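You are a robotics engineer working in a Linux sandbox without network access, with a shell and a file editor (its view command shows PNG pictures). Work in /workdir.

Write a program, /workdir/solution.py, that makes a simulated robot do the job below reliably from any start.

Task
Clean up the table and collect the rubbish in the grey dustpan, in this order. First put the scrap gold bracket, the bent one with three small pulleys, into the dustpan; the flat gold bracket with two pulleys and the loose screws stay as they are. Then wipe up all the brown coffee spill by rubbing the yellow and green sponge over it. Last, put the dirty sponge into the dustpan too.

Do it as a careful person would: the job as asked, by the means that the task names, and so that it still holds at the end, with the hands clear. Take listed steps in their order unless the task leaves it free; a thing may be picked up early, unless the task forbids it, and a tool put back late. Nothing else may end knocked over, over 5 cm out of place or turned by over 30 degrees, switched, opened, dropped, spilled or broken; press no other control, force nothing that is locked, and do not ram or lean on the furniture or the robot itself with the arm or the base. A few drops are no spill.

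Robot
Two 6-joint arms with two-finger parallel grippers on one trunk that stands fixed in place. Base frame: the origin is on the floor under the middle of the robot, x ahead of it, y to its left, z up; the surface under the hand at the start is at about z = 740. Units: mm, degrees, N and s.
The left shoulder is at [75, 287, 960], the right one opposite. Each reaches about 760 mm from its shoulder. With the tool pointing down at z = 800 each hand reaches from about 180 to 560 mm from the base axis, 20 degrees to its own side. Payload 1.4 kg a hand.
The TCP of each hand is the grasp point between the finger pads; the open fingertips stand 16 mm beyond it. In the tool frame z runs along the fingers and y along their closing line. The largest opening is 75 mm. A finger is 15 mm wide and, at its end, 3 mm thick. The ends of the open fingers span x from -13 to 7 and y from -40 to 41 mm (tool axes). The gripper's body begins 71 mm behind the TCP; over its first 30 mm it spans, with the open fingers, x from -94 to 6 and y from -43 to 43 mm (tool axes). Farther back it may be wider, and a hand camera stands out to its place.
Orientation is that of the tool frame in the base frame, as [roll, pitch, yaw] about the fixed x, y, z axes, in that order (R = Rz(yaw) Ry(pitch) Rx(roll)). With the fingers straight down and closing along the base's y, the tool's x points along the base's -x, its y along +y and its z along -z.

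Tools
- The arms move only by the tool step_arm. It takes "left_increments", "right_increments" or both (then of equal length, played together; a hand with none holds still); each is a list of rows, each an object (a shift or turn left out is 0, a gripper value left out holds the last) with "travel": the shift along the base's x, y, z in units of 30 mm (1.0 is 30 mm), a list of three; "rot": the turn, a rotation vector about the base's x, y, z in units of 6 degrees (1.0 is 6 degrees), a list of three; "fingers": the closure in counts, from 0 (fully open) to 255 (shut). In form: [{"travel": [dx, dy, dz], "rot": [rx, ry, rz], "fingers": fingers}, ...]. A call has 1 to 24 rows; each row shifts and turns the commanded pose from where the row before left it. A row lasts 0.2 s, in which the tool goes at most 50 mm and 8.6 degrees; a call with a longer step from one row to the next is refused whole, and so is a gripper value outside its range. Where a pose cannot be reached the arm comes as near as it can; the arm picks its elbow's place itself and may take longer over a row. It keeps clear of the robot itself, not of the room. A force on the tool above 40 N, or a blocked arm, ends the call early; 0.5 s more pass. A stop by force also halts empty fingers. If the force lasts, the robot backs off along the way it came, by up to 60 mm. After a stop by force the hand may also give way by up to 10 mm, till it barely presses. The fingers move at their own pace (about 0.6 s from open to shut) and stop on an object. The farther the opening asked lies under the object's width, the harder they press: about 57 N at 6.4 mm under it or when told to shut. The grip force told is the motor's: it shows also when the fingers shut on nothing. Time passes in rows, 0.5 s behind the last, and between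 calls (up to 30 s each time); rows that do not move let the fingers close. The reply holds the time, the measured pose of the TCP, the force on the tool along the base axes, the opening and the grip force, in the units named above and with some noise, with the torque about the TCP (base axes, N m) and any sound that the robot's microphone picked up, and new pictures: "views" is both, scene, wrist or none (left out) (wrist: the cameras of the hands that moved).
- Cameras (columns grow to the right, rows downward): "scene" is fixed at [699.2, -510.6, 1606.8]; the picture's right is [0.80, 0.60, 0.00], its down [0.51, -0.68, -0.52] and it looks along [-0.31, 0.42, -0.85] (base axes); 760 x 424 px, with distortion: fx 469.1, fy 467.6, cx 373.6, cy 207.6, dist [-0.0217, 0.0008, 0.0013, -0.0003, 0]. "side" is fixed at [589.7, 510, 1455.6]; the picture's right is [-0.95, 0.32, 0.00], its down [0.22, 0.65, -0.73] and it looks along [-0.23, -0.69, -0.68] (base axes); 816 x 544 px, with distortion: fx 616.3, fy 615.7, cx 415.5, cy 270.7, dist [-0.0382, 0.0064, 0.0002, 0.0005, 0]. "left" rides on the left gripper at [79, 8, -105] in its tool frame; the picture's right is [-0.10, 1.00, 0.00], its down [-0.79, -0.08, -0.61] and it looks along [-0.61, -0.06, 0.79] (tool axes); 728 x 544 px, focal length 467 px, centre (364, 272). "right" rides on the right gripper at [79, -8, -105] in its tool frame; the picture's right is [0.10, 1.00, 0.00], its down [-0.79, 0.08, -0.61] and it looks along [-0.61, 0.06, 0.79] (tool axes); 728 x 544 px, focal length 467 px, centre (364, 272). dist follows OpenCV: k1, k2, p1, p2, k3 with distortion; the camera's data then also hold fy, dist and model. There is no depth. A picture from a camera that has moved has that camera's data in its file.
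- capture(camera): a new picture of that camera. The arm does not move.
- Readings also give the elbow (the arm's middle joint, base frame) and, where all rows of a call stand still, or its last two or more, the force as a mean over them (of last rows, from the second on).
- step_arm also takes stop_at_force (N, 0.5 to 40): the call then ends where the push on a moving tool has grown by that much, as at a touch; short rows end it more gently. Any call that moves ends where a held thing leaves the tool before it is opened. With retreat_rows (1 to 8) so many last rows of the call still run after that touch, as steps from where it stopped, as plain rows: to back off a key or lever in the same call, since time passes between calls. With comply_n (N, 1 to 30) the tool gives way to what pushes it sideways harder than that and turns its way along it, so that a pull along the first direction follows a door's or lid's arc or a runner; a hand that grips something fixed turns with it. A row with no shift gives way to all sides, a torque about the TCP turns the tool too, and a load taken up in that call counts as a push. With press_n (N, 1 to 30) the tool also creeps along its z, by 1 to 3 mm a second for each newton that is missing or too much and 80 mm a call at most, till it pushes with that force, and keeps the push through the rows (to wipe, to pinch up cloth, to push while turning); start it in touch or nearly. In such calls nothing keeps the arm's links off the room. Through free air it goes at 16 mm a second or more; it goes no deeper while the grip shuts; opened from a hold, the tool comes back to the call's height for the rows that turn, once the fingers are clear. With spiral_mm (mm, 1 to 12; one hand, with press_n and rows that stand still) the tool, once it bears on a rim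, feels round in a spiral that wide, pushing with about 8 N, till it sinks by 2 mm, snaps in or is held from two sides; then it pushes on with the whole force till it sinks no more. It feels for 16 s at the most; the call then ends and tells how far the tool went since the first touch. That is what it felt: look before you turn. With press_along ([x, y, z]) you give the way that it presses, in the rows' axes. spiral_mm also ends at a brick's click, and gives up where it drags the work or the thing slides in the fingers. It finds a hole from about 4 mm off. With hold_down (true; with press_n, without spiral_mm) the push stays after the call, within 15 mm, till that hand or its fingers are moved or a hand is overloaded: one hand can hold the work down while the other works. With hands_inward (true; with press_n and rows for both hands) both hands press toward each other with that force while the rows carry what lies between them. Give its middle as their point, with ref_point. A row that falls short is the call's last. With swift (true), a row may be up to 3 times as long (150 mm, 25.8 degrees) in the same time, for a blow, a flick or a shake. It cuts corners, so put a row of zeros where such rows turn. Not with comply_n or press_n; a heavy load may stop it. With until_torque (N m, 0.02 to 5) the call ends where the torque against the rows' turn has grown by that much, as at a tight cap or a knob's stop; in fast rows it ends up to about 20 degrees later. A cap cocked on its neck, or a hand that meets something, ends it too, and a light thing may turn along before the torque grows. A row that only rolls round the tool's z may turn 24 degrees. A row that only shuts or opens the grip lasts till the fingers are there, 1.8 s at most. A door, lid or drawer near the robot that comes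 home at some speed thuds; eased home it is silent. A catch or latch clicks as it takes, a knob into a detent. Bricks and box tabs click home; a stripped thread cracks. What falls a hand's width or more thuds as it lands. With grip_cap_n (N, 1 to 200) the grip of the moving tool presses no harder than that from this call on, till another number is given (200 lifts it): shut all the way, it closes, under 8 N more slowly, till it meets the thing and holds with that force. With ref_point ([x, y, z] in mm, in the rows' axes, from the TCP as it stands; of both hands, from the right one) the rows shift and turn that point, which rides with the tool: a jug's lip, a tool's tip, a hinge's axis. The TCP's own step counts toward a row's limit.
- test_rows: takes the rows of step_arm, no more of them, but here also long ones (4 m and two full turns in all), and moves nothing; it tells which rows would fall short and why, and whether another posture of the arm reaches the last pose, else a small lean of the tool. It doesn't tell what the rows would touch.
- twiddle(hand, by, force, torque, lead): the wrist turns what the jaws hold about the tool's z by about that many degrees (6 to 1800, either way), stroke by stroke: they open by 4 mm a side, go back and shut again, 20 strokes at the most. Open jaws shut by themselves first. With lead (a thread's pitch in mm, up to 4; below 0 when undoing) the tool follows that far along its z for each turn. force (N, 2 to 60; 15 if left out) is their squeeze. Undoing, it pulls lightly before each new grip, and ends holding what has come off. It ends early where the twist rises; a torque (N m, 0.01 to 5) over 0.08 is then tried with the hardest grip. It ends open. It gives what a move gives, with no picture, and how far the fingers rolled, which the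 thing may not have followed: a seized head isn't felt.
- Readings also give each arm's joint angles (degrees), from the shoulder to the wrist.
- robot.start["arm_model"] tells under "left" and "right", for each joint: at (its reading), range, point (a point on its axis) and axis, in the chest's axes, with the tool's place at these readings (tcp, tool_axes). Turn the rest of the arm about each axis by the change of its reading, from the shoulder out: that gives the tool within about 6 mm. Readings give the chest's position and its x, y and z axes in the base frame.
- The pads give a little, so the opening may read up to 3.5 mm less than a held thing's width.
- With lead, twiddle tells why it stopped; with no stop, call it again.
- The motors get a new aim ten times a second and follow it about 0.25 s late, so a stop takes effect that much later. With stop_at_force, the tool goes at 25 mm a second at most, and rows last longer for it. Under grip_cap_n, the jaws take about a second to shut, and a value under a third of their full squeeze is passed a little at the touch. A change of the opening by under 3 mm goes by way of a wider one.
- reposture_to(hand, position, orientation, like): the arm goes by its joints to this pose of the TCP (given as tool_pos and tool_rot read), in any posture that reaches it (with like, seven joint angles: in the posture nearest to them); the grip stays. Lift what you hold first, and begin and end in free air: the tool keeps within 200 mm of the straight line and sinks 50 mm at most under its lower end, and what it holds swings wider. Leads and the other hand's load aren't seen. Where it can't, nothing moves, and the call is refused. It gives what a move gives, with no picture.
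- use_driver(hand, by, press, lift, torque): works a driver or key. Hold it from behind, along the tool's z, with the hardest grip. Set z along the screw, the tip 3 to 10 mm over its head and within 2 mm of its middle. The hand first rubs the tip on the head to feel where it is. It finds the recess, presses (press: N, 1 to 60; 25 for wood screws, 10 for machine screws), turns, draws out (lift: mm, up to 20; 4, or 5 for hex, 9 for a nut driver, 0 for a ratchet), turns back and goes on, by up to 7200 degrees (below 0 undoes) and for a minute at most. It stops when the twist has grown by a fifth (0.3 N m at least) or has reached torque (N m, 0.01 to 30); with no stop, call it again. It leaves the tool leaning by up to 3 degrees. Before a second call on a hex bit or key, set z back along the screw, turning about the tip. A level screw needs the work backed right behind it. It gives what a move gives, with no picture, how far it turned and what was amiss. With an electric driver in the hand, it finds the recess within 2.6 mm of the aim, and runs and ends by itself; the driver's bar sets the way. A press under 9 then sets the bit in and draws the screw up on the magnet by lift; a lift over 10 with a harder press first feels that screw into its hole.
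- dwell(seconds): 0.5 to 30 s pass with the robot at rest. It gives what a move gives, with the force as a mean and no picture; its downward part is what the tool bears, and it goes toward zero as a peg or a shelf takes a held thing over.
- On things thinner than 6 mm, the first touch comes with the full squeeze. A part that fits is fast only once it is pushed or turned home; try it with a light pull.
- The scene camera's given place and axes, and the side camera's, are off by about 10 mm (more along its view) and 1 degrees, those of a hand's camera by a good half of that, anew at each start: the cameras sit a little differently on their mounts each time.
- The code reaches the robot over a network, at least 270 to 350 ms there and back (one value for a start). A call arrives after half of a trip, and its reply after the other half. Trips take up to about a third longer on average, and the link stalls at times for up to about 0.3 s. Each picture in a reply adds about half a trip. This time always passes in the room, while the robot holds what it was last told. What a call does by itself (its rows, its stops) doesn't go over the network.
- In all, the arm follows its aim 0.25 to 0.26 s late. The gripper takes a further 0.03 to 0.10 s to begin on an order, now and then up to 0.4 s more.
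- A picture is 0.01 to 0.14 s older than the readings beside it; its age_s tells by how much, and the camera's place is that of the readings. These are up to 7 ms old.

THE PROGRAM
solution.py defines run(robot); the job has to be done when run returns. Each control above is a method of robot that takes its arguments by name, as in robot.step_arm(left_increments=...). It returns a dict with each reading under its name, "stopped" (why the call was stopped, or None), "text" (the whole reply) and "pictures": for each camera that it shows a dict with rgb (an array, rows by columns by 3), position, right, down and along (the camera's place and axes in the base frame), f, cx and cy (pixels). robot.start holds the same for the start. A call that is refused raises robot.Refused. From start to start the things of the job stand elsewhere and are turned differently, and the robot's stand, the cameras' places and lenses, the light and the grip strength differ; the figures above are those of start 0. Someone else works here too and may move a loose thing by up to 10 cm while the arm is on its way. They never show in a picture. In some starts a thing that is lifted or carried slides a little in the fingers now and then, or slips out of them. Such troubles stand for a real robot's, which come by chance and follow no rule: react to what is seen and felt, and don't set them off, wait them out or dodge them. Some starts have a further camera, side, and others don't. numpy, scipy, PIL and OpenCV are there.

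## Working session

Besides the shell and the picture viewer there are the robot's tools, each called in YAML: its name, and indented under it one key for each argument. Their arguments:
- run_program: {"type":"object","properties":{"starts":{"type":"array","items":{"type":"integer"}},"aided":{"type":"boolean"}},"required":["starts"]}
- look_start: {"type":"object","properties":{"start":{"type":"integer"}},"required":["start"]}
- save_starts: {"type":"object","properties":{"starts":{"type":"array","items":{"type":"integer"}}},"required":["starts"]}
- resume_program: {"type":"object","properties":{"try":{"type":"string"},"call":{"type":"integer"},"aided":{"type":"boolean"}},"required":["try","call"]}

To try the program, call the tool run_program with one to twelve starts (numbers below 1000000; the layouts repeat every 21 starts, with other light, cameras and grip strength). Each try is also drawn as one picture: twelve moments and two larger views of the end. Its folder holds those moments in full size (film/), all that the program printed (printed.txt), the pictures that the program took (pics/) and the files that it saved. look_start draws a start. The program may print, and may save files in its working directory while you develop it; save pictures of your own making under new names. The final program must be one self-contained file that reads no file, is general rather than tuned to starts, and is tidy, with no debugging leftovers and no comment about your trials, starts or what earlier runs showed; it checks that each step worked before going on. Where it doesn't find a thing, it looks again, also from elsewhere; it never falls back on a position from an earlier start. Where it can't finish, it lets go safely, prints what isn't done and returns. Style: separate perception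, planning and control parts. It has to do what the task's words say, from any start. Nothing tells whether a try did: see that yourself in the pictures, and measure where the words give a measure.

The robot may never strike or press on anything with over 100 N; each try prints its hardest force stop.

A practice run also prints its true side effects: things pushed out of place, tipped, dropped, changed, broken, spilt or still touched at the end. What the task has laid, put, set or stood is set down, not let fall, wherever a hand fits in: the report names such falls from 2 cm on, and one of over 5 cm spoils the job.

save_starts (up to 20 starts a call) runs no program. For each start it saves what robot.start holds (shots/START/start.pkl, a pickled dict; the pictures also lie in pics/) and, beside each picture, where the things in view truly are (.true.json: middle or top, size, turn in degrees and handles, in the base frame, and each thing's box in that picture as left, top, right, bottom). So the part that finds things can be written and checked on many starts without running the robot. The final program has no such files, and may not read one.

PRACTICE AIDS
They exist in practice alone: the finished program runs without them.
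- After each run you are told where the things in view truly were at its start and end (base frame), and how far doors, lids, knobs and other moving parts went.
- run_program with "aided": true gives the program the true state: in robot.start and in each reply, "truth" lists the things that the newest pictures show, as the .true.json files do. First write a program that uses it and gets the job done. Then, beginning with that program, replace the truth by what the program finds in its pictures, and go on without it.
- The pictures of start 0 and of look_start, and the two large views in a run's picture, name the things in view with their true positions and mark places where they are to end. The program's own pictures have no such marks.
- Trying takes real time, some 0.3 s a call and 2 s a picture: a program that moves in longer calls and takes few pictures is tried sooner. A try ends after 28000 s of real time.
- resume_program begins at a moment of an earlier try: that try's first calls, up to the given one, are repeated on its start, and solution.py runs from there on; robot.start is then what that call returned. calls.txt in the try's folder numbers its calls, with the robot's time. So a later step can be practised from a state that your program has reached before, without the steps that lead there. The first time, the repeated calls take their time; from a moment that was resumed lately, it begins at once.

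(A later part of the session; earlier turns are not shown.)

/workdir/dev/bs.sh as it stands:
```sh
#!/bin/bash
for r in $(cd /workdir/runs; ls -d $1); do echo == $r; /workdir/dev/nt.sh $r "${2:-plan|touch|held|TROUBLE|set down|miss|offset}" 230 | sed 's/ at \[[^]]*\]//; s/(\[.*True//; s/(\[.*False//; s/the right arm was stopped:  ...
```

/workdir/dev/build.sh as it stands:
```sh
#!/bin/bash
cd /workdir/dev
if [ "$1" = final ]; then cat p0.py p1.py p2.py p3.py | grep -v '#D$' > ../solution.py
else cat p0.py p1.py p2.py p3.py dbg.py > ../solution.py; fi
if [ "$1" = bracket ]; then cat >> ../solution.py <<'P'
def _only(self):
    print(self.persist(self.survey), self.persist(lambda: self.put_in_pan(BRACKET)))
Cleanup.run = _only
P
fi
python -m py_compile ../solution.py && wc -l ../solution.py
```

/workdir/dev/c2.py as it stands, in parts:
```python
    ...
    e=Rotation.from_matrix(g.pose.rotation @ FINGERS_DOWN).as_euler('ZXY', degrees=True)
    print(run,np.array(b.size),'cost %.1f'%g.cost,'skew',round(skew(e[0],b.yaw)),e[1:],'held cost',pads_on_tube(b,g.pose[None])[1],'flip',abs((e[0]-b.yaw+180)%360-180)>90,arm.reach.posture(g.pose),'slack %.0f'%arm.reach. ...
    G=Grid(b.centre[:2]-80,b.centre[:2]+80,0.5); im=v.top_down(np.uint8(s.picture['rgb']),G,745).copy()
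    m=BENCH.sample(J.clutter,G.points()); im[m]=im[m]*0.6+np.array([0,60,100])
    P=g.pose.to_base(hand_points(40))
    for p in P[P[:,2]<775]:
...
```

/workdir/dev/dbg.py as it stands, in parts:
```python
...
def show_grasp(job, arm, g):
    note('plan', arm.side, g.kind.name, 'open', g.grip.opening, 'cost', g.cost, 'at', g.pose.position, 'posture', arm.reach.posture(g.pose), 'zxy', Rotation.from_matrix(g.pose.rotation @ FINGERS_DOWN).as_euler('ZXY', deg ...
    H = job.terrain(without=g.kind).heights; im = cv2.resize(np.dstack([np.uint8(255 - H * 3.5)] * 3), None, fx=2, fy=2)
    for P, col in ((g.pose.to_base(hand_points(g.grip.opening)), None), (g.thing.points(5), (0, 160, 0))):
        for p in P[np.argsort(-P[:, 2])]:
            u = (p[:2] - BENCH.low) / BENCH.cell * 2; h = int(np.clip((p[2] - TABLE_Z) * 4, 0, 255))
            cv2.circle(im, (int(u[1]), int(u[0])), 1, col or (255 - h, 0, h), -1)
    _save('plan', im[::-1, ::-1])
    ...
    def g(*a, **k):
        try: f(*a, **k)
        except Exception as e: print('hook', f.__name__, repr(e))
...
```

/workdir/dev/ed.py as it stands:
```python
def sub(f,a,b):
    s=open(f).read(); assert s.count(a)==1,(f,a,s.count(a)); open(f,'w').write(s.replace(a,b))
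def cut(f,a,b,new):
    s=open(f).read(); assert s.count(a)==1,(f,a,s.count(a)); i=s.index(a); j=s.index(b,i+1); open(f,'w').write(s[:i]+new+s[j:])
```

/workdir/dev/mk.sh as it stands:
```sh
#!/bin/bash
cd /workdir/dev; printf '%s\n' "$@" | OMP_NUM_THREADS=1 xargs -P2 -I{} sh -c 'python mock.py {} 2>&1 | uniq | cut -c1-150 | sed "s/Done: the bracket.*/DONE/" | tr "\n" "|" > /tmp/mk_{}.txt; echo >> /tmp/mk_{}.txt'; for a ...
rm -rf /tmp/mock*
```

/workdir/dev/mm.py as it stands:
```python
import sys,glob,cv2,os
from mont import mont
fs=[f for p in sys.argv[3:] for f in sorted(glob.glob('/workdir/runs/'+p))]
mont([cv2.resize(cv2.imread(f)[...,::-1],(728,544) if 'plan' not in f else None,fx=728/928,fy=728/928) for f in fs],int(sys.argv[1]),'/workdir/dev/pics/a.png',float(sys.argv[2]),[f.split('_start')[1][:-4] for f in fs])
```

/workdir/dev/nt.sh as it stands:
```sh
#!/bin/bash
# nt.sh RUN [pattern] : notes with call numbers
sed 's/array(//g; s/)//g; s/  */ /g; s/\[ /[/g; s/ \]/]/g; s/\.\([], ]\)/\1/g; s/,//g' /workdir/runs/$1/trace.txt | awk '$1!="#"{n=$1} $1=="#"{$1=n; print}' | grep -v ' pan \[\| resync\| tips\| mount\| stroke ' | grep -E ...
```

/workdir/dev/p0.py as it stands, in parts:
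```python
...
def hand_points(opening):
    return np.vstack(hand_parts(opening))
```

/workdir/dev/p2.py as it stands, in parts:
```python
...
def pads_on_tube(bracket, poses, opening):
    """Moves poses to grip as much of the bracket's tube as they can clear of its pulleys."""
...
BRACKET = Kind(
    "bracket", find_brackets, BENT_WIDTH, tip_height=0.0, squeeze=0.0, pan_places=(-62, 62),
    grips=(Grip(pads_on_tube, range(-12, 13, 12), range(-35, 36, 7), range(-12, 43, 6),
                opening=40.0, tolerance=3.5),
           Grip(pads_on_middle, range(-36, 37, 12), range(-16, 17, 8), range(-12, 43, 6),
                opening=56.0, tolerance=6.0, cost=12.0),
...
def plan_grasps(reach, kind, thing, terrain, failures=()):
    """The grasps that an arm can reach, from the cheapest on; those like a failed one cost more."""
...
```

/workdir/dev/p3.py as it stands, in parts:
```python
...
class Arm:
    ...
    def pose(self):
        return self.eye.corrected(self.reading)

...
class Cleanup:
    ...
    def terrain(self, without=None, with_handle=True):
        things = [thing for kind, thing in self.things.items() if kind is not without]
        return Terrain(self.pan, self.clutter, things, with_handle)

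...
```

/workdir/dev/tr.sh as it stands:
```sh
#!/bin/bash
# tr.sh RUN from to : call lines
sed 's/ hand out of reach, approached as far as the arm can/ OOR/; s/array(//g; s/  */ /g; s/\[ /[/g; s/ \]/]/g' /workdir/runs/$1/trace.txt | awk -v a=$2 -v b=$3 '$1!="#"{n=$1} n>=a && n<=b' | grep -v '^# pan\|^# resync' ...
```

```bash
cd /workdir/dev && python - <<'E'
from ed import *
sub('p2.py','''range(-36, 37, 12), range(-16, 17, 8), range(-12, 43, 6),''','''range(-36, 37, 12), range(-16, 17, 8), range(-10, 46, 5),''')
sub('c2.py',"'held cost',pads_on_tube(b,g.pose[None])[1]","'open',g.grip.opening,[round(min([h.cost for h in plan_grasps(arm.reach,BRACKET,b,J.terrain(without=BRACKET)) if h.grip==gr],default=0)) for gr in BRACKET.grips]")
sub('c2.py','hand_points(40)','hand_points(g.grip.opening)')
E
python c2.py 012_start0 012_start18 012_start3 012_start8 012_start9 015_start43 015_start44 015_start46 015_start47 016_start8 016_start46 017_start46 017_start18 017_start0 011_start7 2>&1 | tail -20
```

```text
012_start0 [53.4 30.5 27. ] cost 29.9 skew 0 [35.  0.] open 40.0 [28, 42, 77] flip False [  10.8   34.3   -7.3 -100.5] slack 42 0.4s
012_start18 [67.  32.4 27. ] cost 52.7 skew 24 [ 16. -45.] open 56.0 [51, 42, 73] flip False [ 15.1  44.3 -18.3 -39.9] slack 23 0.5s
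012_start3 [55.7 28.8 27. ] cost 18.5 skew 0 [  0. -24.] open 40.0 [17, 33, 62] flip True [11.4 24.  -0.3 -0.7] slack 35 0.5s
012_start8 [62.5 33.  27. ] cost 40.7 skew 12 [ 35. -24.] open 40.0 [40, 46, 74] flip False [ 14.2  41.   -7.7 -68.7] slack 28 0.4s
012_start9 [56.5 31.2 27. ] cost 20.2 skew 12 [ -7. -18.] open 40.0 [17, 17, 51] flip True [15.1 17.   9.2 49.3] slack 30 0.6s
015_start43 [54.8 32.6 27. ] cost 23.5 skew 0 [-28.  -6.] open 40.0 [22, 38, 81] flip False [14.2 27.1  9.5 96.7] slack 33 0.5s
015_start44 [55.  28.8 27. ] cost 17.8 skew 0 [  0. -24.] open 40.0 [17, 17, 52] flip True [ 28.4  23.5  -5.  -11.3] slack 36 0.6s
015_start46 [58.3 33.5 27. ] cost 42.7 skew -12 [-16. -40.] open 56.0 [43, 38, 73] flip False [ 7.9 34.7 26.5 56.8] slack 25 0.5s
015_start47 [54.5 31.8 27. ] cost 18.1 skew 0 [-21.  -6.] open 40.0 [17, 28, 63] flip False [15.1 21.8 -0.7 73. ] slack 30 0.6s
016_start8 [62.4 32.4 27. ] cost 42.0 skew 12 [ 35. -24.] open 40.0 [40, 46, 74] flip False [ 14.1  41.   -7.5 -68.4] slack 28 0.6s
016_start46 [58.2 33.3 27. ] cost 42.8 skew -12 [-16. -40.] open 56.0 [43, 39, 73] flip False [ 7.8 34.3 26.9 57.5] slack 25 0.5s
017_start46 [58.4 33.4 27. ] cost 42.9 skew -12 [-16. -40.] open 56.0 [43, 39, 74] flip False [ 7.9 34.5 26.7 57.3] slack 25 0.5s
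017_start18 [66.9 32.  27. ] cost 52.8 skew 24 [ 16. -45.] open 56.0 [51, 43, 73] flip False [ 15.1  44.3 -18.3 -39.9] slack 23 0.6s
017_start0 [53.4 30.  27. ] cost 29.9 skew 0 [35.  0.] open 40.0 [29, 42, 77] flip False [ 10.7  34.4  -6.8 -99.8] slack 41 0.5s
011_start7 [54.9 30.2 27. ] cost 11.6 skew 0 [-7. -0.] open 40.0 [10, 17, 50] flip False [24.4  7.  -0.  89.6] slack 30 0.5s
```

View /workdir/dev/pics/a.png

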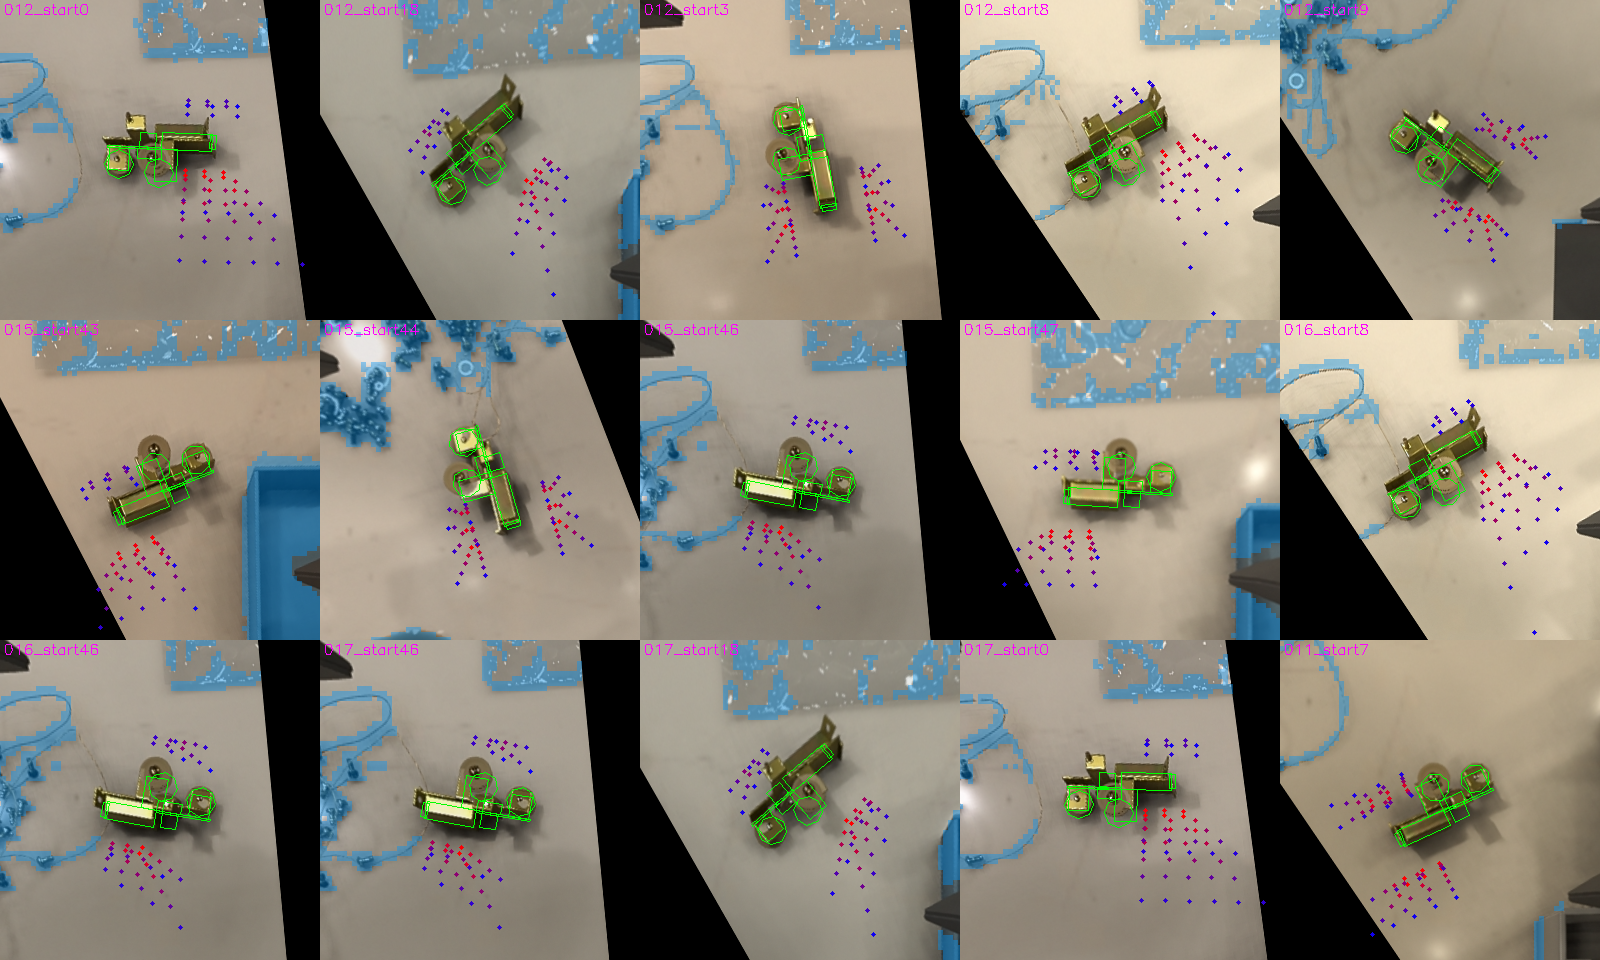

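```bash
cd /workdir/dev && ./build.sh bracket && ./mk.sh 18 20
```

```text
1669 ../solution.py
== 18|None None|  calls 64 dirt 1082 {'B': ([50., 58.]), 'S': ([-402.,  -71.])} fall {'B': 5} panhits 0 unused set() 5s|
== 20|None None|  calls 63 dirt 1096 {'B': ([ 46., -60.]), 'S': ([-518.,  122.])} fall {'B': 5} panhits 0 unused set() 5s|
```

run_program:
  starts: [18,8,20,46,19]
  aided: true

```text
start 18: the program ran to its end; ended at 128 s after 75 calls; force stops 0; side effects: dust sponge was laid on the spill, not wiped over it; picture: runs/018_start18/film.png
truly, at the start (base frame, mm): three pulley bracket middle [693.0, -156.0, 753.0], turned -35.0 degrees; dustpan middle [445.0, -232.0, 772.0], turned -90.0 degrees; sponge middle [374.0, 170.0, 756.0]; sorting tray middle [628.0, -335.0, 750.0], turned -90.0 degrees; 7 mm pan head screw middle [592.0, 27.0, 742.0], turned -39.0 degrees; 7 mm pan head screw middle [599.0, 53.0, 742.0], turned 179.0 degrees; 8 mm pan head screw middle [606.0, 53.0, 746.0], turned 52.0 degrees; 12.2 mm crowned washer middle [607.0, 52.0, 743.0], turned -19.0 degrees; dial cord pulley middle [620.0, 122.0, 749.0], turned to -0.0 degrees (shut 0.0, open 360.0); dial cord pulley middle [686.0, -161.0, 756.0], turned to -0.0 degrees (shut 0.0, open 360.0); dial cord pulley middle [676.0, -142.0, 744.0], turned to 0.0 degrees (shut 0.0, open 360.0); snapped dial cord middle [647.0, -46.0, 751.0]; two pulley bracket middle [629.0, 110.0, 746.0], turned -90.0 degrees; dial cord pulley middle [689.0, -152.0, 747.0], turned to -0.0 degrees (shut 0.0, open 360.0); dial pointer carriage middle [638.0, 79.0, 747.0], turned -86.0 degrees
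truly, at the end (base frame, mm): three pulley bracket middle [513.0, -358.0, 757.0], turned -35.0 degrees; dustpan middle [442.0, -313.0, 772.0], turned -90.0 degrees; sponge middle [374.0, 170.0, 756.0]; dial cord pulley middle [506.0, -363.0, 760.0], turned to -4.7 degrees (shut 0.0, open 360.0); dial cord pulley middle [509.0, -353.0, 751.0], turned to 0.1 degrees (shut 0.0, open 360.0); dial cord pulley middle [496.0, -344.0, 748.0], turned to -0.0 degrees (shut 0.0, open 360.0); sorting tray middle [628.0, -335.0, 750.0], turned -90.0 degrees; pulled tuning knob middle [630.0, -600.0, 749.0], turned -90.0 degrees; tuner circuit board middle [730.0, -525.0, 749.0], turned -82.0 degrees; pulled tone knob middle [615.0, -655.0, 749.0], turned -10.0 degrees; pulled tone knob middle [665.0, -645.0, 749.0], turned -50.0 degrees; bagged pot washer middle [772.0, -172.0, 741.0], turned -90.0 degrees; soldering iron rest middle [840.0, -430.0, 766.0], turned -10.0 degrees; 6 mm pan head screw middle [646.0, -59.0, 742.0], turned -158.0 degrees; snapped dial cord middle [647.0, -46.0, 751.0]; bagged pot washer middle [819.0, -208.0, 741.0], turned -90.0 degrees
truly, parts that move: dial cord pulley turns from 0 (shut) to 360 (open) degrees: -0 at the start, -0 to -0 on the way, -0 at the end; dial cord pulley turns from 0 (shut) to 360 (open) degrees: -0 at the start, -0 to -0 on the way, -0 at the end; dial cord pulley turns from 0 (shut) to 360 (open) degrees: 0 at the start, 0 to 0 on the way, 0 at the end; dial cord pulley turns from 0 (shut) to 360 (open) degrees: -0 at the start, -0 to -0 on the way, -0 at the end; dial cord pulley turns from 0 (shut) to 360 (open) degrees: -0 at the start, -0 to -0 on the way, -0 at the end; dial cord pulley turns from 0 (shut) to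 360 (open) degrees: -0 at the start, -0 to -0 on the way, -0 at the end; parts scale tare button slides from 0 (shut) to 2 (open) mm: -0 at the start, -0 to -0 on the way, -0 at the end; dial cord pulley turns from 0 (shut) to 360 (open) degrees: -0 at the start, -0 to -0 on the way, -0 at the end
None None

start 8: the program ran to its end; ended at 201 s after 119 calls; force stops 0; side effects: dust sponge was laid on the spill, not wiped over it; picture: runs/018_start8/film.png
truly, at the start (base frame, mm): three pulley bracket middle [677.0, -112.0, 753.0], turned -44.0 degrees; dustpan middle [445.0, -232.0, 772.0], turned -90.0 degrees; sponge middle [432.0, 188.0, 756.0]; dial cord pulley middle [620.0, 122.0, 749.0], turned to -0.0 degrees (shut 0.0, open 360.0); snapped dial cord middle [647.0, -46.0, 751.0]; dial cord pulley middle [669.0, -116.0, 756.0], turned to 0.0 degrees (shut 0.0, open 360.0); dial cord pulley middle [663.0, -96.0, 744.0], turned to 1.7 degrees (shut 0.0, open 360.0); two pulley bracket middle [630.0, 110.0, 746.0], turned -90.0 degrees
truly, at the end (base frame, mm): three pulley bracket middle [390.0, -281.0, 757.0], turned -54.0 degrees; dustpan middle [449.0, -233.0, 772.0], turned -90.0 degrees; sponge middle [432.0, 188.0, 756.0]; dial cord pulley middle [381.0, -283.0, 760.0], turned to 0.0 degrees (shut 0.0, open 360.0); dial cord pulley middle [388.0, -276.0, 751.0], turned to -0.9 degrees (shut 0.0, open 360.0); dial cord pulley middle [379.0, -263.0, 748.0], turned to 11.7 degrees (shut 0.0, open 360.0); sorting tray middle [628.0, -335.0, 750.0], turned -90.0 degrees; 5 mm pan head screw middle [623.0, -48.0, 742.0], turned -62.0 degrees; 6 mm pan head screw middle [616.0, -38.0, 744.0], turned -18.0 degrees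; 6 mm pan head screw middle [650.0, -60.0, 742.0], turned -83.0 degrees; split washer middle [629.0, -16.0, 740.0], turned -28.0 degrees; 5 mm pan head screw middle [620.0, -5.0, 742.0], turned 107.0 degrees; 5 mm pan head screw middle [660.0, -40.0, 742.0], turned 17.0 degrees; 5 mm pan head screw middle [649.0, -26.0, 742.0], turned -122.0 degrees; 5 mm pan head screw middle [640.0, -16.0, 742.0], turned -66.0 degrees; 5 mm pan head screw middle [658.0, -32.0, 742.0], turned -25.0 degrees
truly, parts that move: dial cord pulley turns from 0 (shut) to 360 (open) degrees: -0 at the start, -0 to -0 on the way, -0 at the end; dial cord pulley turns from 0 (shut) to 360 (open) degrees: 0 at the start, 0 to 0 on the way, 0 at the end; dial cord pulley turns from 0 (shut) to 360 (open) degrees: 1.7 at the start, 1.7 to 1.7 on the way, 1.7 at the end; dial cord pulley turns from 0 (shut) to 360 (open) degrees: -0 at the start, -0 to -0 on the way, -0 at the end; dial cord pulley turns from 0 (shut) to 360 (open) degrees: -0 at the start, -0 to -0 on the way, -0 at the end; dial cord pulley turns from 0 (shut) to 360 (open) degrees: -0 at the start, -0 to -0 on the way, -0 at the end; parts scale tare button slides from 0 (shut) to 2 (open) mm: -0 at the start, -0 to -0 on the way, -0 at the end; dial cord pulley turns from 0 (shut) to 360 (open) degrees: 0.2 at the start, 0.2 to 0.2 on the way, 0.2 at the end
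TROUBLE the fingers missed the bracket
None None

start 20: the program ran to its end; ended at 124 s after 73 calls; force stops 0; side effects: dust sponge was laid on the spill, not wiped over it; picture: runs/018_start20/film.png
truly, at the start (base frame, mm): three pulley bracket middle [660.0, -177.0, 753.0], turned 29.0 degrees; dustpan middle [426.0, -257.0, 772.0], turned -83.0 degrees; sponge middle [484.0, 272.0, 756.0]; dial cord pulley middle [640.0, -186.0, 744.0], turned to 0.0 degrees (shut 0.0, open 360.0); dial cord pulley middle [661.0, -186.0, 756.0], turned to -0.0 degrees (shut 0.0, open 360.0); snapped dial cord middle [647.0, -46.0, 751.0]
truly, at the end (base frame, mm): three pulley bracket middle [354.0, -323.0, 757.0], turned 54.0 degrees; dustpan middle [431.0, -256.0, 772.0], turned -83.0 degrees; sponge middle [484.0, 272.0, 756.0]; dial cord pulley middle [358.0, -330.0, 760.0], turned to 611.4 degrees (shut 0.0, open 360.0); dial cord pulley middle [349.0, -327.0, 751.0], turned to 0.1 degrees (shut 0.0, open 360.0); dial cord pulley middle [340.0, -339.0, 748.0], turned to -0.2 degrees (shut 0.0, open 360.0); sorting tray middle [628.0, -335.0, 750.0], turned -90.0 degrees; 6 mm pan head screw middle [646.0, -59.0, 742.0], turned -158.0 degrees; snapped dial cord middle [647.0, -46.0, 751.0]; cross screwdriver middle [605.0, 360.0, 755.0], turned -82.0 degrees; 5 mm pan head screw middle [636.0, -37.0, 742.0], turned -81.0 degrees; 6 mm pan head screw middle [639.0, -32.0, 742.0], turned -65.0 degrees; 5 mm pan head screw middle [644.0, -29.0, 742.0], turned 14.0 degrees; split washer middle [629.0, -16.0, 740.0], turned -28.0 degrees; 5 mm pan head screw middle [660.0, -39.0, 742.0], turned 15.0 degrees; 5 mm pan head screw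 middle [620.0, -5.0, 742.0], turned 107.0 degrees
truly, parts that move: dial cord pulley turns from 0 (shut) to 360 (open) degrees: 0 at the start, 0 to 0 on the way, 0 at the end; dial cord pulley turns from 0 (shut) to 360 (open) degrees: -0 at the start, -0 to -0 on the way, -0 at the end; dial cord pulley turns from 0 (shut) to 360 (open) degrees: 0 at the start, 0 to 0 on the way, 0 at the end; dial cord pulley turns from 0 (shut) to 360 (open) degrees: -0 at the start, -0 to -0 on the way, -0 at the end; dial cord pulley turns from 0 (shut) to 360 (open) degrees: -0 at the start, -0 to -0 on the way, -0 at the end; parts scale tare button slides from 0 (shut) to 2 (open) mm: -0 at the start, -0 to -0 on the way, -0 at the end; dial cord pulley turns from 0 (shut) to 360 (open) degrees: -0 at the start, -0 to -0 on the way, -0 at the end; dial cord pulley turns from 0 (shut) to 360 (open) degrees: 680.6 at the start, 680.6 to 680.6 on the way, 680.6 at the end
None None

start 46: the program ran to its end; ended at 165 s after 102 calls; force stops 0; side effects: dust sponge was laid on the spill, not wiped over it; picture: runs/018_start46/film.png
truly, at the start (base frame, mm): three pulley bracket middle [671.0, -167.0, 753.0], turned 95.0 degrees; dustpan middle [425.0, -386.0, 772.0], turned 91.0 degrees; sponge middle [406.0, 97.0, 756.0]; 5 mm pan head screw middle [592.0, -11.0, 742.0], turned 93.0 degrees; 7 mm pan head screw middle [592.0, -23.0, 742.0], turned -39.0 degrees; sorting tray middle [628.0, -385.0, 750.0], turned -90.0 degrees; 5 mm pan head screw middle [599.0, -10.0, 742.0], turned 68.0 degrees; 7 mm pan head screw middle [598.0, -22.0, 742.0], turned -36.0 degrees; 8 mm pan head screw middle [606.0, 3.0, 746.0], turned 52.0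 degrees; snapped dial cord middle [647.0, -96.0, 751.0]; 12.2 mm crowned washer middle [607.0, 2.0, 743.0], turned -19.0 degrees; 5 mm pan head screw middle [620.0, -55.0, 742.0], turned 107.0 degrees; 5 mm pan head screw middle [603.0, -19.0, 742.0], turned 174.0 degrees; 7 mm pan head screw middle [604.0, -14.0, 742.0], turned 114.0 degrees; 5 mm pan head screw middle [604.0, -26.0, 742.0], turned 119.0 degrees; split washer middle [629.0, -66.0, 740.0], turned -28.0 degrees
truly, at the end (base frame, mm): three pulley bracket middle [486.0, -365.0, 757.0], turned -59.0 degrees; dustpan middle [425.0, -386.0, 772.0], turned 91.0 degrees; sponge middle [406.0, 97.0, 756.0]; dial cord pulley middle [477.0, -366.0, 760.0], turned to 353.1 degrees (shut 0.0, open 360.0); dial cord pulley middle [484.0, -359.0, 751.0], turned to -0.0 degrees (shut 0.0, open 360.0); dial cord pulley middle [476.0, -345.0, 748.0], turned to 48.8 degrees (shut 0.0, open 360.0); sorting tray middle [628.0, -385.0, 750.0], turned -90.0 degrees; bagged pot washer middle [600.0, -480.0, 742.0], turned 44.0 degrees; 5 mm pan head screw middle [636.0, -87.0, 742.0], turned -82.0 degrees; 6 mm pan head screw middle [639.0, -82.0, 742.0], turned -65.0 degrees; 5 mm pan head screw middle [644.0, -79.0, 742.0], turned 14.0 degrees; 5 mm pan head screw middle [660.0, -89.0, 742.0], turned 15.0 degrees; 6 mm pan head screw middle [672.0, -98.0, 742.0], turned 73.0 degrees; 6 mm pan head screw middle [740.0, -174.0, 742.0], turned -55.0 degrees; 6 mm pan head screw middle [668.0, -93.0, 742.0], turned 92.0 degrees; snapped dial cord middle [708.0, -122.0, 750.0]
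truly, parts that move: dial cord pulley turns from 0 (shut) to 360 (open) degrees: -0 at the start, -0 to -0 on the way, -0 at the end; dial cord pulley turns from 0 (shut) to 360 (open) degrees: -0 at the start, -0 to -0 on the way, -0 at the end; dial cord pulley turns from 0 (shut) to 360 (open) degrees: -0 at the start, -0 to -0 on the way, -0 at the end; dial cord pulley turns from 0 (shut) to 360 (open) degrees: 0 at the start, 0 to 0 on the way, 0 at the end; dial cord pulley turns from 0 (shut) to 360 (open) degrees: 2110.2 at the start, 2110.2 to 2110.2 on the way, 2110.2 at the end; dial cord pulley turns from 0 (shut) to 360 (open) degrees: -0 at the start, -0 to -0 on the way, -0 at the end; dial cord pulley turns from 0 (shut) to 360 (open) degrees: -3.6 at the start, -3.6 to -3.6 on the way, -3.6 at the end; dial cord pulley turns from 0 (shut) to 360 (open) degrees: 2254.9 at the start, 2254.9 to 2254.9 on the way, 2254.9 at the end
TROUBLE the fingers missed the bracket
None None

start 19: the program ran to its end; ended at 120 s after 73 calls; force stops 0; side effects: dust sponge was laid on the spill, not wiped over it; picture: runs/018_start19/film.png
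truly, at the start (base frame, mm): three pulley bracket middle [602.0, -179.0, 753.0], turned 77.0 degrees; dustpan middle [395.0, -232.0, 772.0], turned -90.0 degrees; sponge middle [346.0, 137.0, 756.0]; 12.2 mm crowned washer middle [557.0, 52.0, 743.0], turned -19.0 degrees; dial cord pulley middle [570.0, 122.0, 749.0], turned to -0.0 degrees (shut 0.0, open 360.0); 13 mm flat washer middle [573.0, 29.0, 740.0], turned -39.0 degrees; two pulley bracket middle [580.0, 110.0, 746.0], turned -90.0 degrees; dial pointer carriage middle [588.0, 79.0, 747.0], turned -86.0 degrees; dial cord pulley middle [596.0, -200.0, 744.0], turned to 0.0 degrees (shut 0.0, open 360.0); dial cord pulley middle [600.0, 101.0, 749.0], turned to -0.0 degrees (shut 0.0, open 360.0); dial cord pulley middle [609.0, -184.0, 756.0], turned to -0.0 degrees (shut 0.0, open 360.0); snapped dial cord middle [597.0, -46.0, 751.0]; sorting tray middle [578.0, -335.0, 750.0], turned -90.0 degrees; 12.8 mm crowned washer middle [611.0, 48.0, 740.0], turned -73.0 degrees; 12.8 mm crowned washer middle [614.0, -4.0, 740.0], turned -56.0 degrees; dial cord spring middle [614.0, -27.0, 742.0], turned -19.0 degrees
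truly, at the end (base frame, mm): three pulley bracket middle [457.0, -250.0, 757.0], turned 122.0 degrees; dustpan middle [397.0, -232.0, 772.0], turned -90.0 degrees; sponge middle [346.0, 137.0, 756.0]; dial cord pulley middle [466.0, -248.0, 760.0], turned to -0.9 degrees (shut 0.0, open 360.0); dial cord pulley middle [459.0, -256.0, 751.0], turned to 0.5 degrees (shut 0.0, open 360.0); dial cord pulley middle [467.0, -269.0, 748.0], turned to 0.9 degrees (shut 0.0, open 360.0); sorting tray middle [578.0, -335.0, 750.0], turned -90.0 degrees; 6 mm pan head screw middle [596.0, -59.0, 742.0], turned -158.0 degrees; snapped dial cord middle [597.0, -46.0, 751.0]; 5 mm pan head screw middle [586.0, -37.0, 742.0], turned -81.0 degrees; split washer middle [579.0, -16.0, 740.0], turned -28.0 degrees; 5 mm pan head screw middle [570.0, -5.0, 742.0], turned 107.0 degrees; dial cord spring middle [614.0, -27.0, 742.0], turned -19.0 degrees; 7 mm pan head screw middle [577.0, -5.0, 742.0], turned 147.0 degrees; snapped dial cord middle [650.0, -48.0, 748.0]; bagged pot washer middle [722.0, -172.0, 741.0], turned -90.0 degrees
truly, parts that move: dial cord pulley turns from 0 (shut) to 360 (open) degrees: -0 at the start, -0 to -0 on the way, -0 at the end; dial cord pulley turns from 0 (shut) to 360 (open) degrees: 0 at the start, 0 to 0 on the way, 0 at the end; dial cord pulley turns from 0 (shut) to 360 (open) degrees: -0 at the start, -0 to -0 on the way, -0 at the end; dial cord pulley turns from 0 (shut) to 360 (open) degrees: -0 at the start, -0 to -0 on the way, -0 at the end; dial cord pulley turns from 0 (shut) to 360 (open) degrees: -0 at the start, -0 to -0 on the way, -0 at the end; receiver band knob turns from 0 (shut) to 120 (open) degrees: 0 at the start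, 0 to 0 on the way, 0 at the end; dial cord pulley turns from 0 (shut) to 360 (open) degrees: -0 at the start, -0 to -0 on the way, -0 at the end; dial cord pulley turns from 0 (shut) to 360 (open) degrees: -0.9 at the start, -0.9 to -0.9 on the way, -0.9 at the end
None None
```

```bash
cd /workdir/dev && ./bs.sh '018*' 'plan|touch|held|TROUBLE|set down|miss|DOUBT'; ./tr.sh 018_start18 40 76 200 | grep -v '^# pan'
```

```text
== 018_start18
27 plan right open 56.0 cost 57.64 posture [13 46.6 -8.4 -30] zxy [-13.9 16 -45] slack 27.68|40 touch 0.48 2.24|41 miss [-8.4 -10.4 0]|53 touch 1.17 1.75|54 miss [-0.1 -3.6 0]|57 held 0.28 w 29.2 in hand [2.7 -2.2 12.6] thought [7.3 0 7]|57 plan right open 56.0 cost 15.61 posture [-13.5 47.8 12.6 -11.1] zxy [-11.7 16.7 -46.9] slack 163.98|59 held 0.30 w 29.2 in hand [2.9 0.8 12.7] thought [7.3 0 7]|69 set down 2.6|
== 018_start19
27 plan right open 40.0 cost 18.07 posture [18.6 22.6 2.2 44.2] zxy [61 -14 -18] slack 29.87|38 touch 2.99 8.98|39 miss [-4.6 2.9 0]|50 touch 2.7 9.27|51 miss [2.7 -0.8 0]|54 held 0.26 w 8.2 in hand [23.7 -10 2.4] thought [20.6 0 1.9]|54 plan right open 40.0 cost 4.08 posture [6.9 11.7 20 98.4] zxy [105.1 -14.4 -18.1] slack 52.84|56 held 0.29 w 8.1 in hand [16.1 -6.7 0.5] thought [20.6 0 1.9]|66 set down -0.7|
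== 018_start20
27 plan right open 56.0 cost 33.74 posture [14.8 36.7 -17.2 -21.7] zxy [-12.7 0 -40] slack 29.1|39 touch 3.18 1.96|40 miss [-11.2 5.1 0]|52 touch 0.02 4.62|53 miss [-3.2 -4 0]|56 held 0.27 w 11.0 in hand [15.1 -9.9 -5.2] thought [4 0 3.1]|56 plan right open 56.0 cost 9.69 posture [-13.2 31.2 29.2 37.9] zxy [33.3 0.6 -41.7] slack 73.74|58 held 0.26 w 11.0 in hand [14.2 -2.1 -5.9] thought [4 0 3.1]|67 set down 0.9|
== 018_start46
27 plan right open 56.0 cost 43.01 posture [7.8 34.3 26.9 57.6] zxy [67.9 -16 -40] slack 24.31|40 touch 1.71 -2.16|41 miss [-3.8 6.2 0]|46 TROUBLE the fingers missed the bracket|49 plan right open 56.0 cost 39.36 posture [8.1 44.7 10 21.2] zxy [30 -8 -45] slack 25.82|63 touch 0.65 -2.37|64 miss [-12.4 0.6 0]|76 touch -0.31 -1.21|77 miss [5.9 3.9 0]|82 held 0.11 w 14.4 in hand [-15.3 5.9 25.1] thought [-0.5 0 10.1]|82 plan right open 56.0 cost 8.43 posture [7.6 0 -47.5 -78.5] zxy [-74.6 -8.4 -46.9] slack 82.46|84 held 0.12 w 14.4 in hand [-17 3.2 21.9] thought [-0.5 0 10.1]|95 set down -1.6|
== 018_start8
27 plan right open 40.0 cost 42.09 posture [14.1 41 -7.5 -68.4] zxy [-49.4 35 -24] slack 28.17|39 touch 4.79 -1.19|40 miss [-7.7 -6.8 0]|52 touch 5.15 -1.45|53 miss [-7.7 -7.6 0]|64 touch 3.33 -0.33|65 miss [2.2 3.4 0]|68 TROUBLE the fingers missed the bracket|72 plan right open 56.0 cost 54.17 posture [19.2 44 -13.4 -24.8] zxy [-7.6 8 -45] slack 13.42|84 touch 3.21 0.97|85 miss [-8 -9.3 0]|97 touch 2.7 1.18|98 miss [-2.1 -5.8 0]|101 held 0.28 w 29.1 in hand [1.4 -4.7 8.4] thought [4.9 -0 3.8]|101 plan right open 56.0 cost 12.47 posture [13.9 38.5 -29.3 -43.4] zxy [-36.3 8.6 -46.3] slack 62.01|103 held 0.29 w 29.1 in hand [0.5 -0.5 6] thought [4.9 -0 3.8]|113 set down 0.4|
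40 r t 72.0 n 1 p [694.3 -160.3 767.5] e [4.2 1.8 12.6] [0.1 -1.1 -0.1] f [-5.5 0. 4.2] w 56.0 0.0 sl 28 
# touch 0.48 2.24
41 r t 73.0 n 1 p [694.3 -160.3 767.4] e [4.2 1.8 12.5] [0.1 -1.1 -0.] f [-5.5 -0.4 3.5] w 56.0 0.1 sl 28 
# check bracket servo ([688.7, -159.6, 751.8]), -48, [66.9, 32.4, 27.]), True) err [-4.3 -3.6 -1.2] yaw -13
# offset [-7.1 0.9 -1.3] 1.77
# miss [-8.4 -10.4 0.]
42 r t 76.0 n 8 p [629.8 -165.3 823.5] e [-1. -1.7 -6.9] [-0.2 1. 0.5] f [7.3 1.5 -1.6] w 56.0 0.1 sl 80 
43 r t 77.2 n 2 p [632.8 -165.2 821.2] e [2.5 -1.5 8.6] [0. -0.5 -0.3] f [-2.9 -1.4 2.1] w 56.0 0.1 sl 84 
44 r t 78.4 n 1 p [632.7 -164.9 821.2] e [2.4 -1.2 8.6] [-0. -0.4 -0.4] f [-1.3 -1. 2.] w 56.0 0.1 sl 84 
# check bracket servo ([694.4, -157.9, 753.9]), -50, [66.9, 32.4, 27.]), True) err [1.4 -1.9 0.9] yaw -15
# offset [7.2 1.3 0.4] -1.5
45 r t 80.2 n 3 p [634.3 -163.6 800.9] e [-1.8 -2.5 3.3] [-0.3 0.5 -0.3] f [-5.7 -1.8 1.4] w 56.0 0.1 sl 79 
46 r t 81.7 n 3 p [654. -160.1 792.5] e [1.5 -1. 6.6] [-0. -0.6 -0.4] f [-6.6 -2. 1.8] w 56.0 0.0 sl 63 
47 r t 82.9 n 2 p [659.7 -159.9 784.3] e [1.3 -0.5 7.2] [-0. -0.6 -0.3] f [-7.6 -1.5 1.3] w 56.0 0.1 sl 58 
48 r t 84.2 n 2 p [665.7 -159.6 777.4] e [2.1 0.2 6.5] [-0. -0.6 -0.2] f [-7.4 -0.6 0.9] w 56.0 0.1 sl 53 
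49 r t 85.5 n 2 p [671.5 -159.2 772.3] e [1.9 1. 7.4] [-0. -0.6 -0.2] f [-6.8 -0.6 0.8] w 56.0 0.2 sl 47 
50 r t 86.8 n 2 p [678.7 -159.1 768.5] e [2.6 0.9 9.6] [0. -0.7 -0.2] f [-8.2 -1.2 1.8] w 56.0 0.0 sl 41 
51 r t 87.9 n 1 p [681.9 -158.9 767.5] e [3. 1. 14.6] [0.1 -0.7 -0.2] f [-5.3 0.5 3.3] w 56.0 0.1 sl 38 
52 r t 88.9 n 1 p [683.7 -158.4 767.1] e [3.1 1.5 20.2] [0. -0.8 -0.3] f [-10.4 -1.5 6.5] w 56.0 0.5 sl 36 
53 r t 90.0 n 1 p [683.7 -158.4 767.8] e [3.1 1.5 13.3] [0. -0.8 -0.3] f [-7.2 -2.2 3.4] w 56.0 0.0 sl 37 
# touch 1.17 1.75
54 r t 91.0 n 1 p [683.7 -158.4 767.6] e [3.1 1.5 13.1] [0. -0.8 -0.3] f [-6.6 -0.3 3.3] w 56.0 0.1 sl 37 
# check bracket servo ([688.1, -159.2, 752.4]), -49, [66.9, 32.4, 27.]), True) err [-4.9 -3.2 -0.6] yaw -14
# offset [-7.2 -1. -0.9] 1.05
# miss [-0.1 -3.6 0.]
55 r t 94.5 n 4 p [687. -159.2 765.2] e [6.4 0.7 18.5] [0.3 -1.9 -0.] f [-3.4 -1.5 4.1] w 29.2 22.0 sl 36 
56 r t 96.8 n 7 p [651.3 -164.5 807.4] e [-2.3 -3.1 -10.8] [-0.3 1.3 0.1] f [5.8 0.7 -2.9] w 29.2 21.9 sl 60 
57 r t 97.9 n 1 p [651.2 -164.3 807.2] e [-2.4 -2.9 -11.] [-0.3 1.3 0.1] f [5.7 0.8 -2.6] w 29.2 21.3 sl 60 
# check bracket held 0.28 w 29.2 None in hand [2.7 -2.2 12.6] thought [7.3 0. 7.]
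# plan right bracket open 56.0 cost 15.61 at [506.4 -361.1 763.2] posture [-13.5 47.8 12.6 -11.1] zxy [-11.7 16.7 -46.9] thing yaw -48.75 slack 163.98
58 r t 101.8 n 14 p [505.4 -361.2 824.4] e [-1. -0.1 -6.8] [0.2 1.2 -0.4] f [5.1 -0.1 -1.7] w 29.2 22.0 sl 163 
59 r t 102.9 n 1 p [505.3 -361.3 824.3] e [-1.1 -0.2 -6.9] [0.3 1.3 -0.4] f [4.5 -0.4 -2.7] w 29.2 21.3 sl 163 
# check bracket held 0.30 w 29.2 None in hand [2.9 0.8 12.7] thought [7.3 0. 7.]
61 r t 105.1 n 2 p [510. -363.1 821.1] e [2.7 -2.1 4.9] [-0.1 -0.3 -0.4] f [-0.7 0.5 3.3] w 29.2 21.4 sl 164 
62 r t 106.3 n 2 p [507.3 -361.9 805.5] e [2.5 -2.3 4.3] [-0.1 -0.2 -0.4] f [0.4 -0.7 4.] w 29.2 21.5 sl 164 
63 r t 107.7 n 2 p [506.3 -362. 791.9] e [2.1 -2.9 4.2] [-0. -0.1 -0.4] f [2.2 0. 2.] w 29.2 21.0 sl 164 
64 r t 109.0 n 2 p [506.7 -360.8 782.7] e [2.4 -2.3 3.9] [-0.1 -0.2 -0.2] f [-0.3 -0.6 2.] w 29.2 21.5 sl 164 
65 r t 110.1 n 1 p [506.3 -360.8 776.3] e [2.2 -2.1 3.5] [-0. -0.1 -0.2] f [0.4 -0.3 1.8] w 29.2 21.5 sl 164 
66 r t 111.2 n 1 p [505.7 -361.1 769.1] e [1.5 -2.2 2.3] [-0.1 0. -0.4] f [1.4 -0.3 0.3] w 29.2 21.1 sl 164 
67 r t 112.3 n 1 p [509. -362. 768.1] e [4.8 -3.1 7.3] [-0.3 -1. -0.3] f [-1. 0.5 4.1] w 29.2 22.2 sl 164 
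68 r t 113.3 n 1 p [512.1 -362.2 767.8] e [7.9 -3.3 13.] [-0.3 -2. -0.1] f [-2.2 0.4 6.3] w 29.2 21.7 sl 164 
69 r t 114.4 n 1 p [512.4 -362. 768.4] e [8.2 -3.1 5.9] [-0.3 -2. -0.1] f [0.4 0. 1.] w 29.2 21.3 sl 164 
# set down 2.6
70 r t 115.5 n 1 p [507.3 -360.3 769.9] e [3.1 -1.4 -1.5] [0.1 -0.5 -0.] f [3.9 -1.7 -3.] w 29.2 21.6 sl 164 
71 r t 116.5 n 1 p [504.7 -359.9 770.1] e [0.5 -1. -5.3] [0.3 0.3 -0.1] f [1.9 -0.6 -3.1] w 29.2 21.8 sl 164 
72 r t 118.4 n 4 p [505.1 -359.8 772.] e [0.9 -0.9 -3.4] [0.2 0. -0.1] f [2.4 -0.9 -2.3] w 55.5 0.0 sl 164 
73 r t 120.7 n 7 p [444.7 -364.7 838.1] e [3.8 -2.1 -0.3] [-0.2 -0.1 -0.5] f [5.3 -0.8 -2.6] w 55.5 0.1 sl 113 
75 r t 126.4 n 19 p [503. -374.8 896.6] e [0.5 0. 3.7] [-0. -0.5 0.3] f [-11.9 4.8 -1.9] w 75.3 0.0 sl 13 
76 r t 127.5 n 1 p [503.4 -374.9 896.3] e [0.9 -0.1 3.4] [0. -0.5 0.4] f [-6. 2.2 -1.] w 75.3 0.0 sl 13 
# check bracket examine ([520.3, -360.2, 753.5]), -51, [59.2, 29. , 27.]), True) err [7.3 -2.2 -3.5] yaw -16
```

View /workdir/runs/018_start18/film.png

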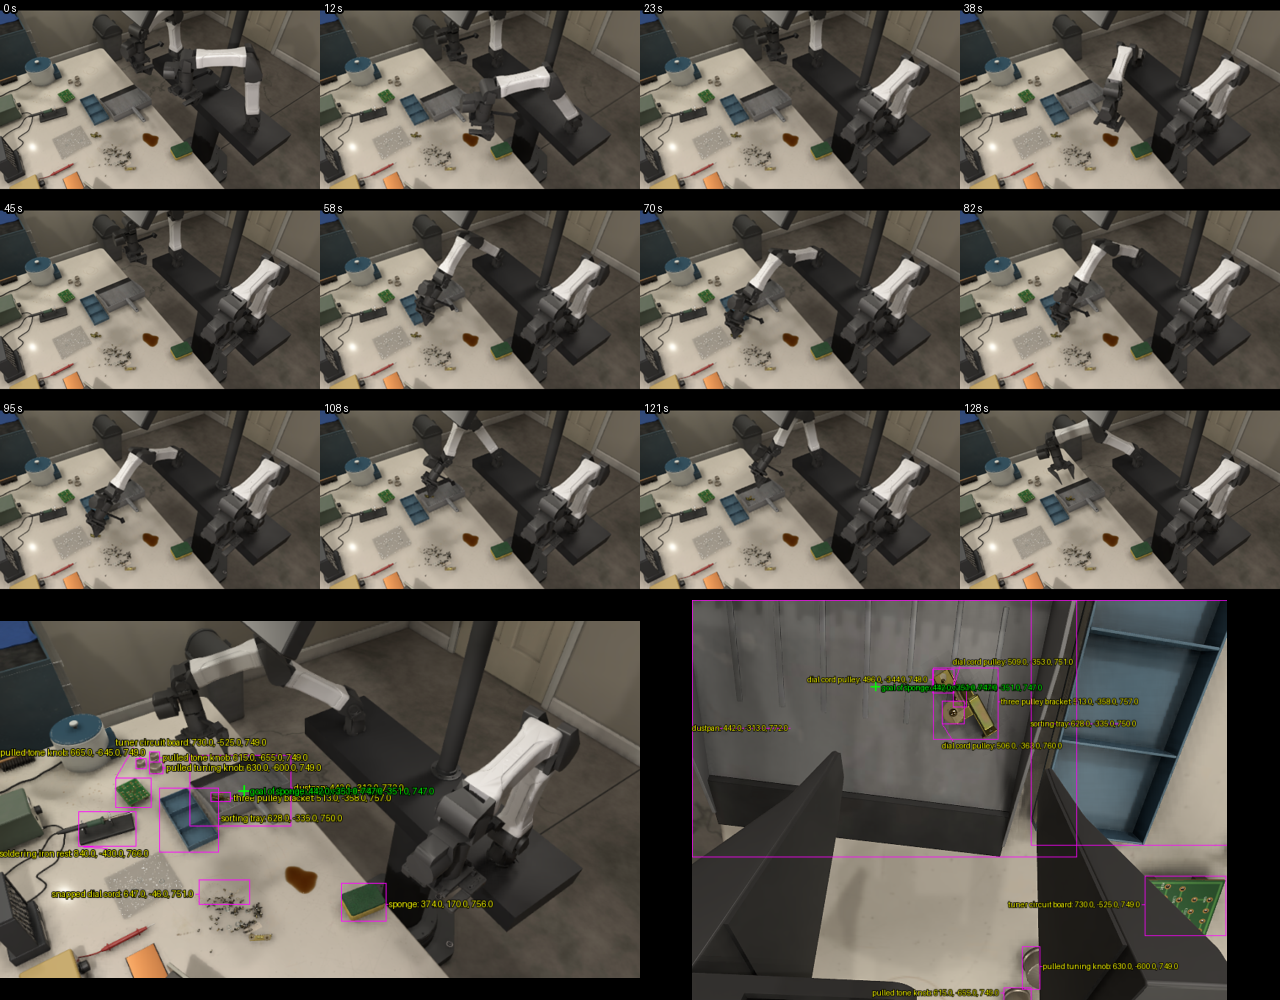

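```bash
cd /workdir/dev && ./tr.sh 018_start8 62 68 200 | grep -v '^# pan';  ./tr.sh 018_start46 38 46 200 | grep -v '^# pan'; ls ../runs/018_start8/*.jpg ../runs/018_start46/*.jpg | xargs -n1 basename | tr '\n' ' '; python mm.py 3 0.7 '018_start8/d008*' '018_start8/d009*' '018_start8/d015*' '018_start46/d004*' '018_start46/d005*' '018_start46/d011*'
```

```text
62 r t 104.9 n 2 p [680.7 -121.7 771.2] e [3.1 -1.5 9.] [0.2 -1. 0.] f [-11.7 -3.4 2.4] w 40.2 0.1 sl 22 
63 r t 106.0 n 1 p [685.3 -120.5 770.5] e [4.3 -1.4 14.3] [0.2 -1.1 -0.] f [-15. -2.5 4.6] w 40.2 0.1 sl 18 
64 r t 107.1 n 1 p [685.6 -120.3 771.5] e [4.6 -1.2 9.7] [0.2 -1.1 -0.] f [-8.1 -1.6 2.5] w 40.2 0.0 sl 18 
# touch 3.33 -0.33
65 r t 108.2 n 1 p [685.6 -120.2 771.5] e [4.6 -1.1 9.7] [0.2 -1.1 -0.] f [-7.7 -1.7 3.1] w 40.2 0.1 sl 18 
# check bracket servo ([676.8, -105.9, 752.6]), -44, [62.6, 32.9, 27.]), True) err [-2.2 5.1 -0.4] yaw -17
# offset [-4.8 4.2 -0.4] 0.85
# miss [2.2 3.4 0.]
66 r t 112.1 n 4 p [689.3 -118.5 770.6] e [8.3 0.6 20.5] [0.9 -1.9 0.1] f [-7.9 -2.1 4.2] w 0.1 0.2 sl 18 
67 r t 114.8 n 4 p [690.8 -118.8 772.7] e [9.8 0.3 22.6] [1.1 -2.3 0.1] f [0.1 0.3 -0.5] w 40.2 0.0 sl 18 
68 r t 117.5 n 9 p [631.8 -134.2 826.8] e [-3.6 2.2 -8.9] [-0. 1.2 0.] f [9. 2. 0.] w 40.2 0.0 sl 61 
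# TROUBLE the fingers missed the bracket
# check bracket rough ([689.2, -103.1, 753.5]), -28, [54.7, 27.3, 27.]), True) err [3.2 3.9 0.5] yaw -2
38 r t 66.6 n 1 p [670.2 -173. 764.5] e [2.5 -4.6 5.9] [0.1 -0.5 0.2] f [-13.8 -3. 3.2] w 56.1 0.2 sl 23 
39 r t 67.6 n 1 p [673. -171.9 764.2] e [4.1 -4.9 11.6] [0.1 -0.7 -0.] f [-10.3 -3. 4.2] w 56.1 0.2 sl 22 
40 r t 68.6 n 1 p [673. -172. 765.] e [4.1 -5. 6.6] [0.1 -0.7 0.1] f [-6.1 -1.2 2.8] w 56.1 0.0 sl 22 
# touch 1.71 -2.16
41 r t 69.6 n 1 p [673. -172. 764.9] e [4.1 -5. 6.5] [0.1 -0.7 0.1] f [-6. -2.1 2.6] w 56.1 0.0 sl 22 
# check bracket servo ([671.4, -170.5, 753.4]), 80, [58.4, 33.4, 27.]), True) err [0.4 -3.5 0.4] yaw -15
# offset [-1.9 -4. -0.1] -0.46
# miss [-3.8 6.2 0.]
42 r t 73.6 n 4 p [680.1 -170.9 767.1] e [11.2 -3.9 16.6] [0.9 -2.5 -0.] f [-6.1 0.1 0.9] w 12.1 0.3 sl 22 stopped in row 4 (right hand): the held thing left the tool; the commanded pose is now the me
44 r t 76.3 n 4 p [679. -170.7 766.4] e [-1.1 0.2 -0.7] [0. 0.2 0.1] f [-3.1 -0.8 1.7] w 0.1 40.8 sl 20 
45 r t 78.3 n 4 p [679.7 -171. 768.2] e [-0.4 -0.1 1.1] [0. 0.1 0.1] f [-4.9 -0.6 0.6] w 55.4 0.1 sl 20 heard: thud
46 r t 80.5 n 7 p [645.1 -211.1 824.5] e [1.3 0.9 -6.7] [-0.3 0.3 -0.2] f [9.9 1. -1.7] w 55.4 0.0 sl 52 
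# TROUBLE the fingers missed the bracket
# check bracket rough ([703.6, -189.2, 753.5]), 51, [54.7, 27. , 27.]), True) err [4.6 0.8 0.5] yaw 5
d001_bracket_examine.jpg d002_plan.jpg d003_bracket_servo.jpg d004_bracket_servo.jpg d005_bracket_examine.jpg d006_plan.jpg d007_bracket_servo.jpg d008_bracket_servo.jpg d009_bracket_servo.jpg d010_bracket_servo.jpg d011_bracket_held.jpg d012_plan.jpg d013_bracket_held.jpg d014_bracket_examine.jpg d001_bracket_examine.jpg d002_plan.jpg d003_bracket_servo.jpg d004_bracket_servo.jpg d005_bracket_servo.jpg d006_bracket_servo.jpg d007_bracket_servo.jpg d008_bracket_servo.jpg d009_bracket_examine.jpg d010_plan.jpg d011_bracket_servo.jpg d012_bracket_servo.jpg d013_bracket_servo.jpg d014_bracket_servo.jpg d015_bracket_held.jpg d016_plan.jpg d017_bracket_held.jpg d018_bracket_examine.jpg 
```

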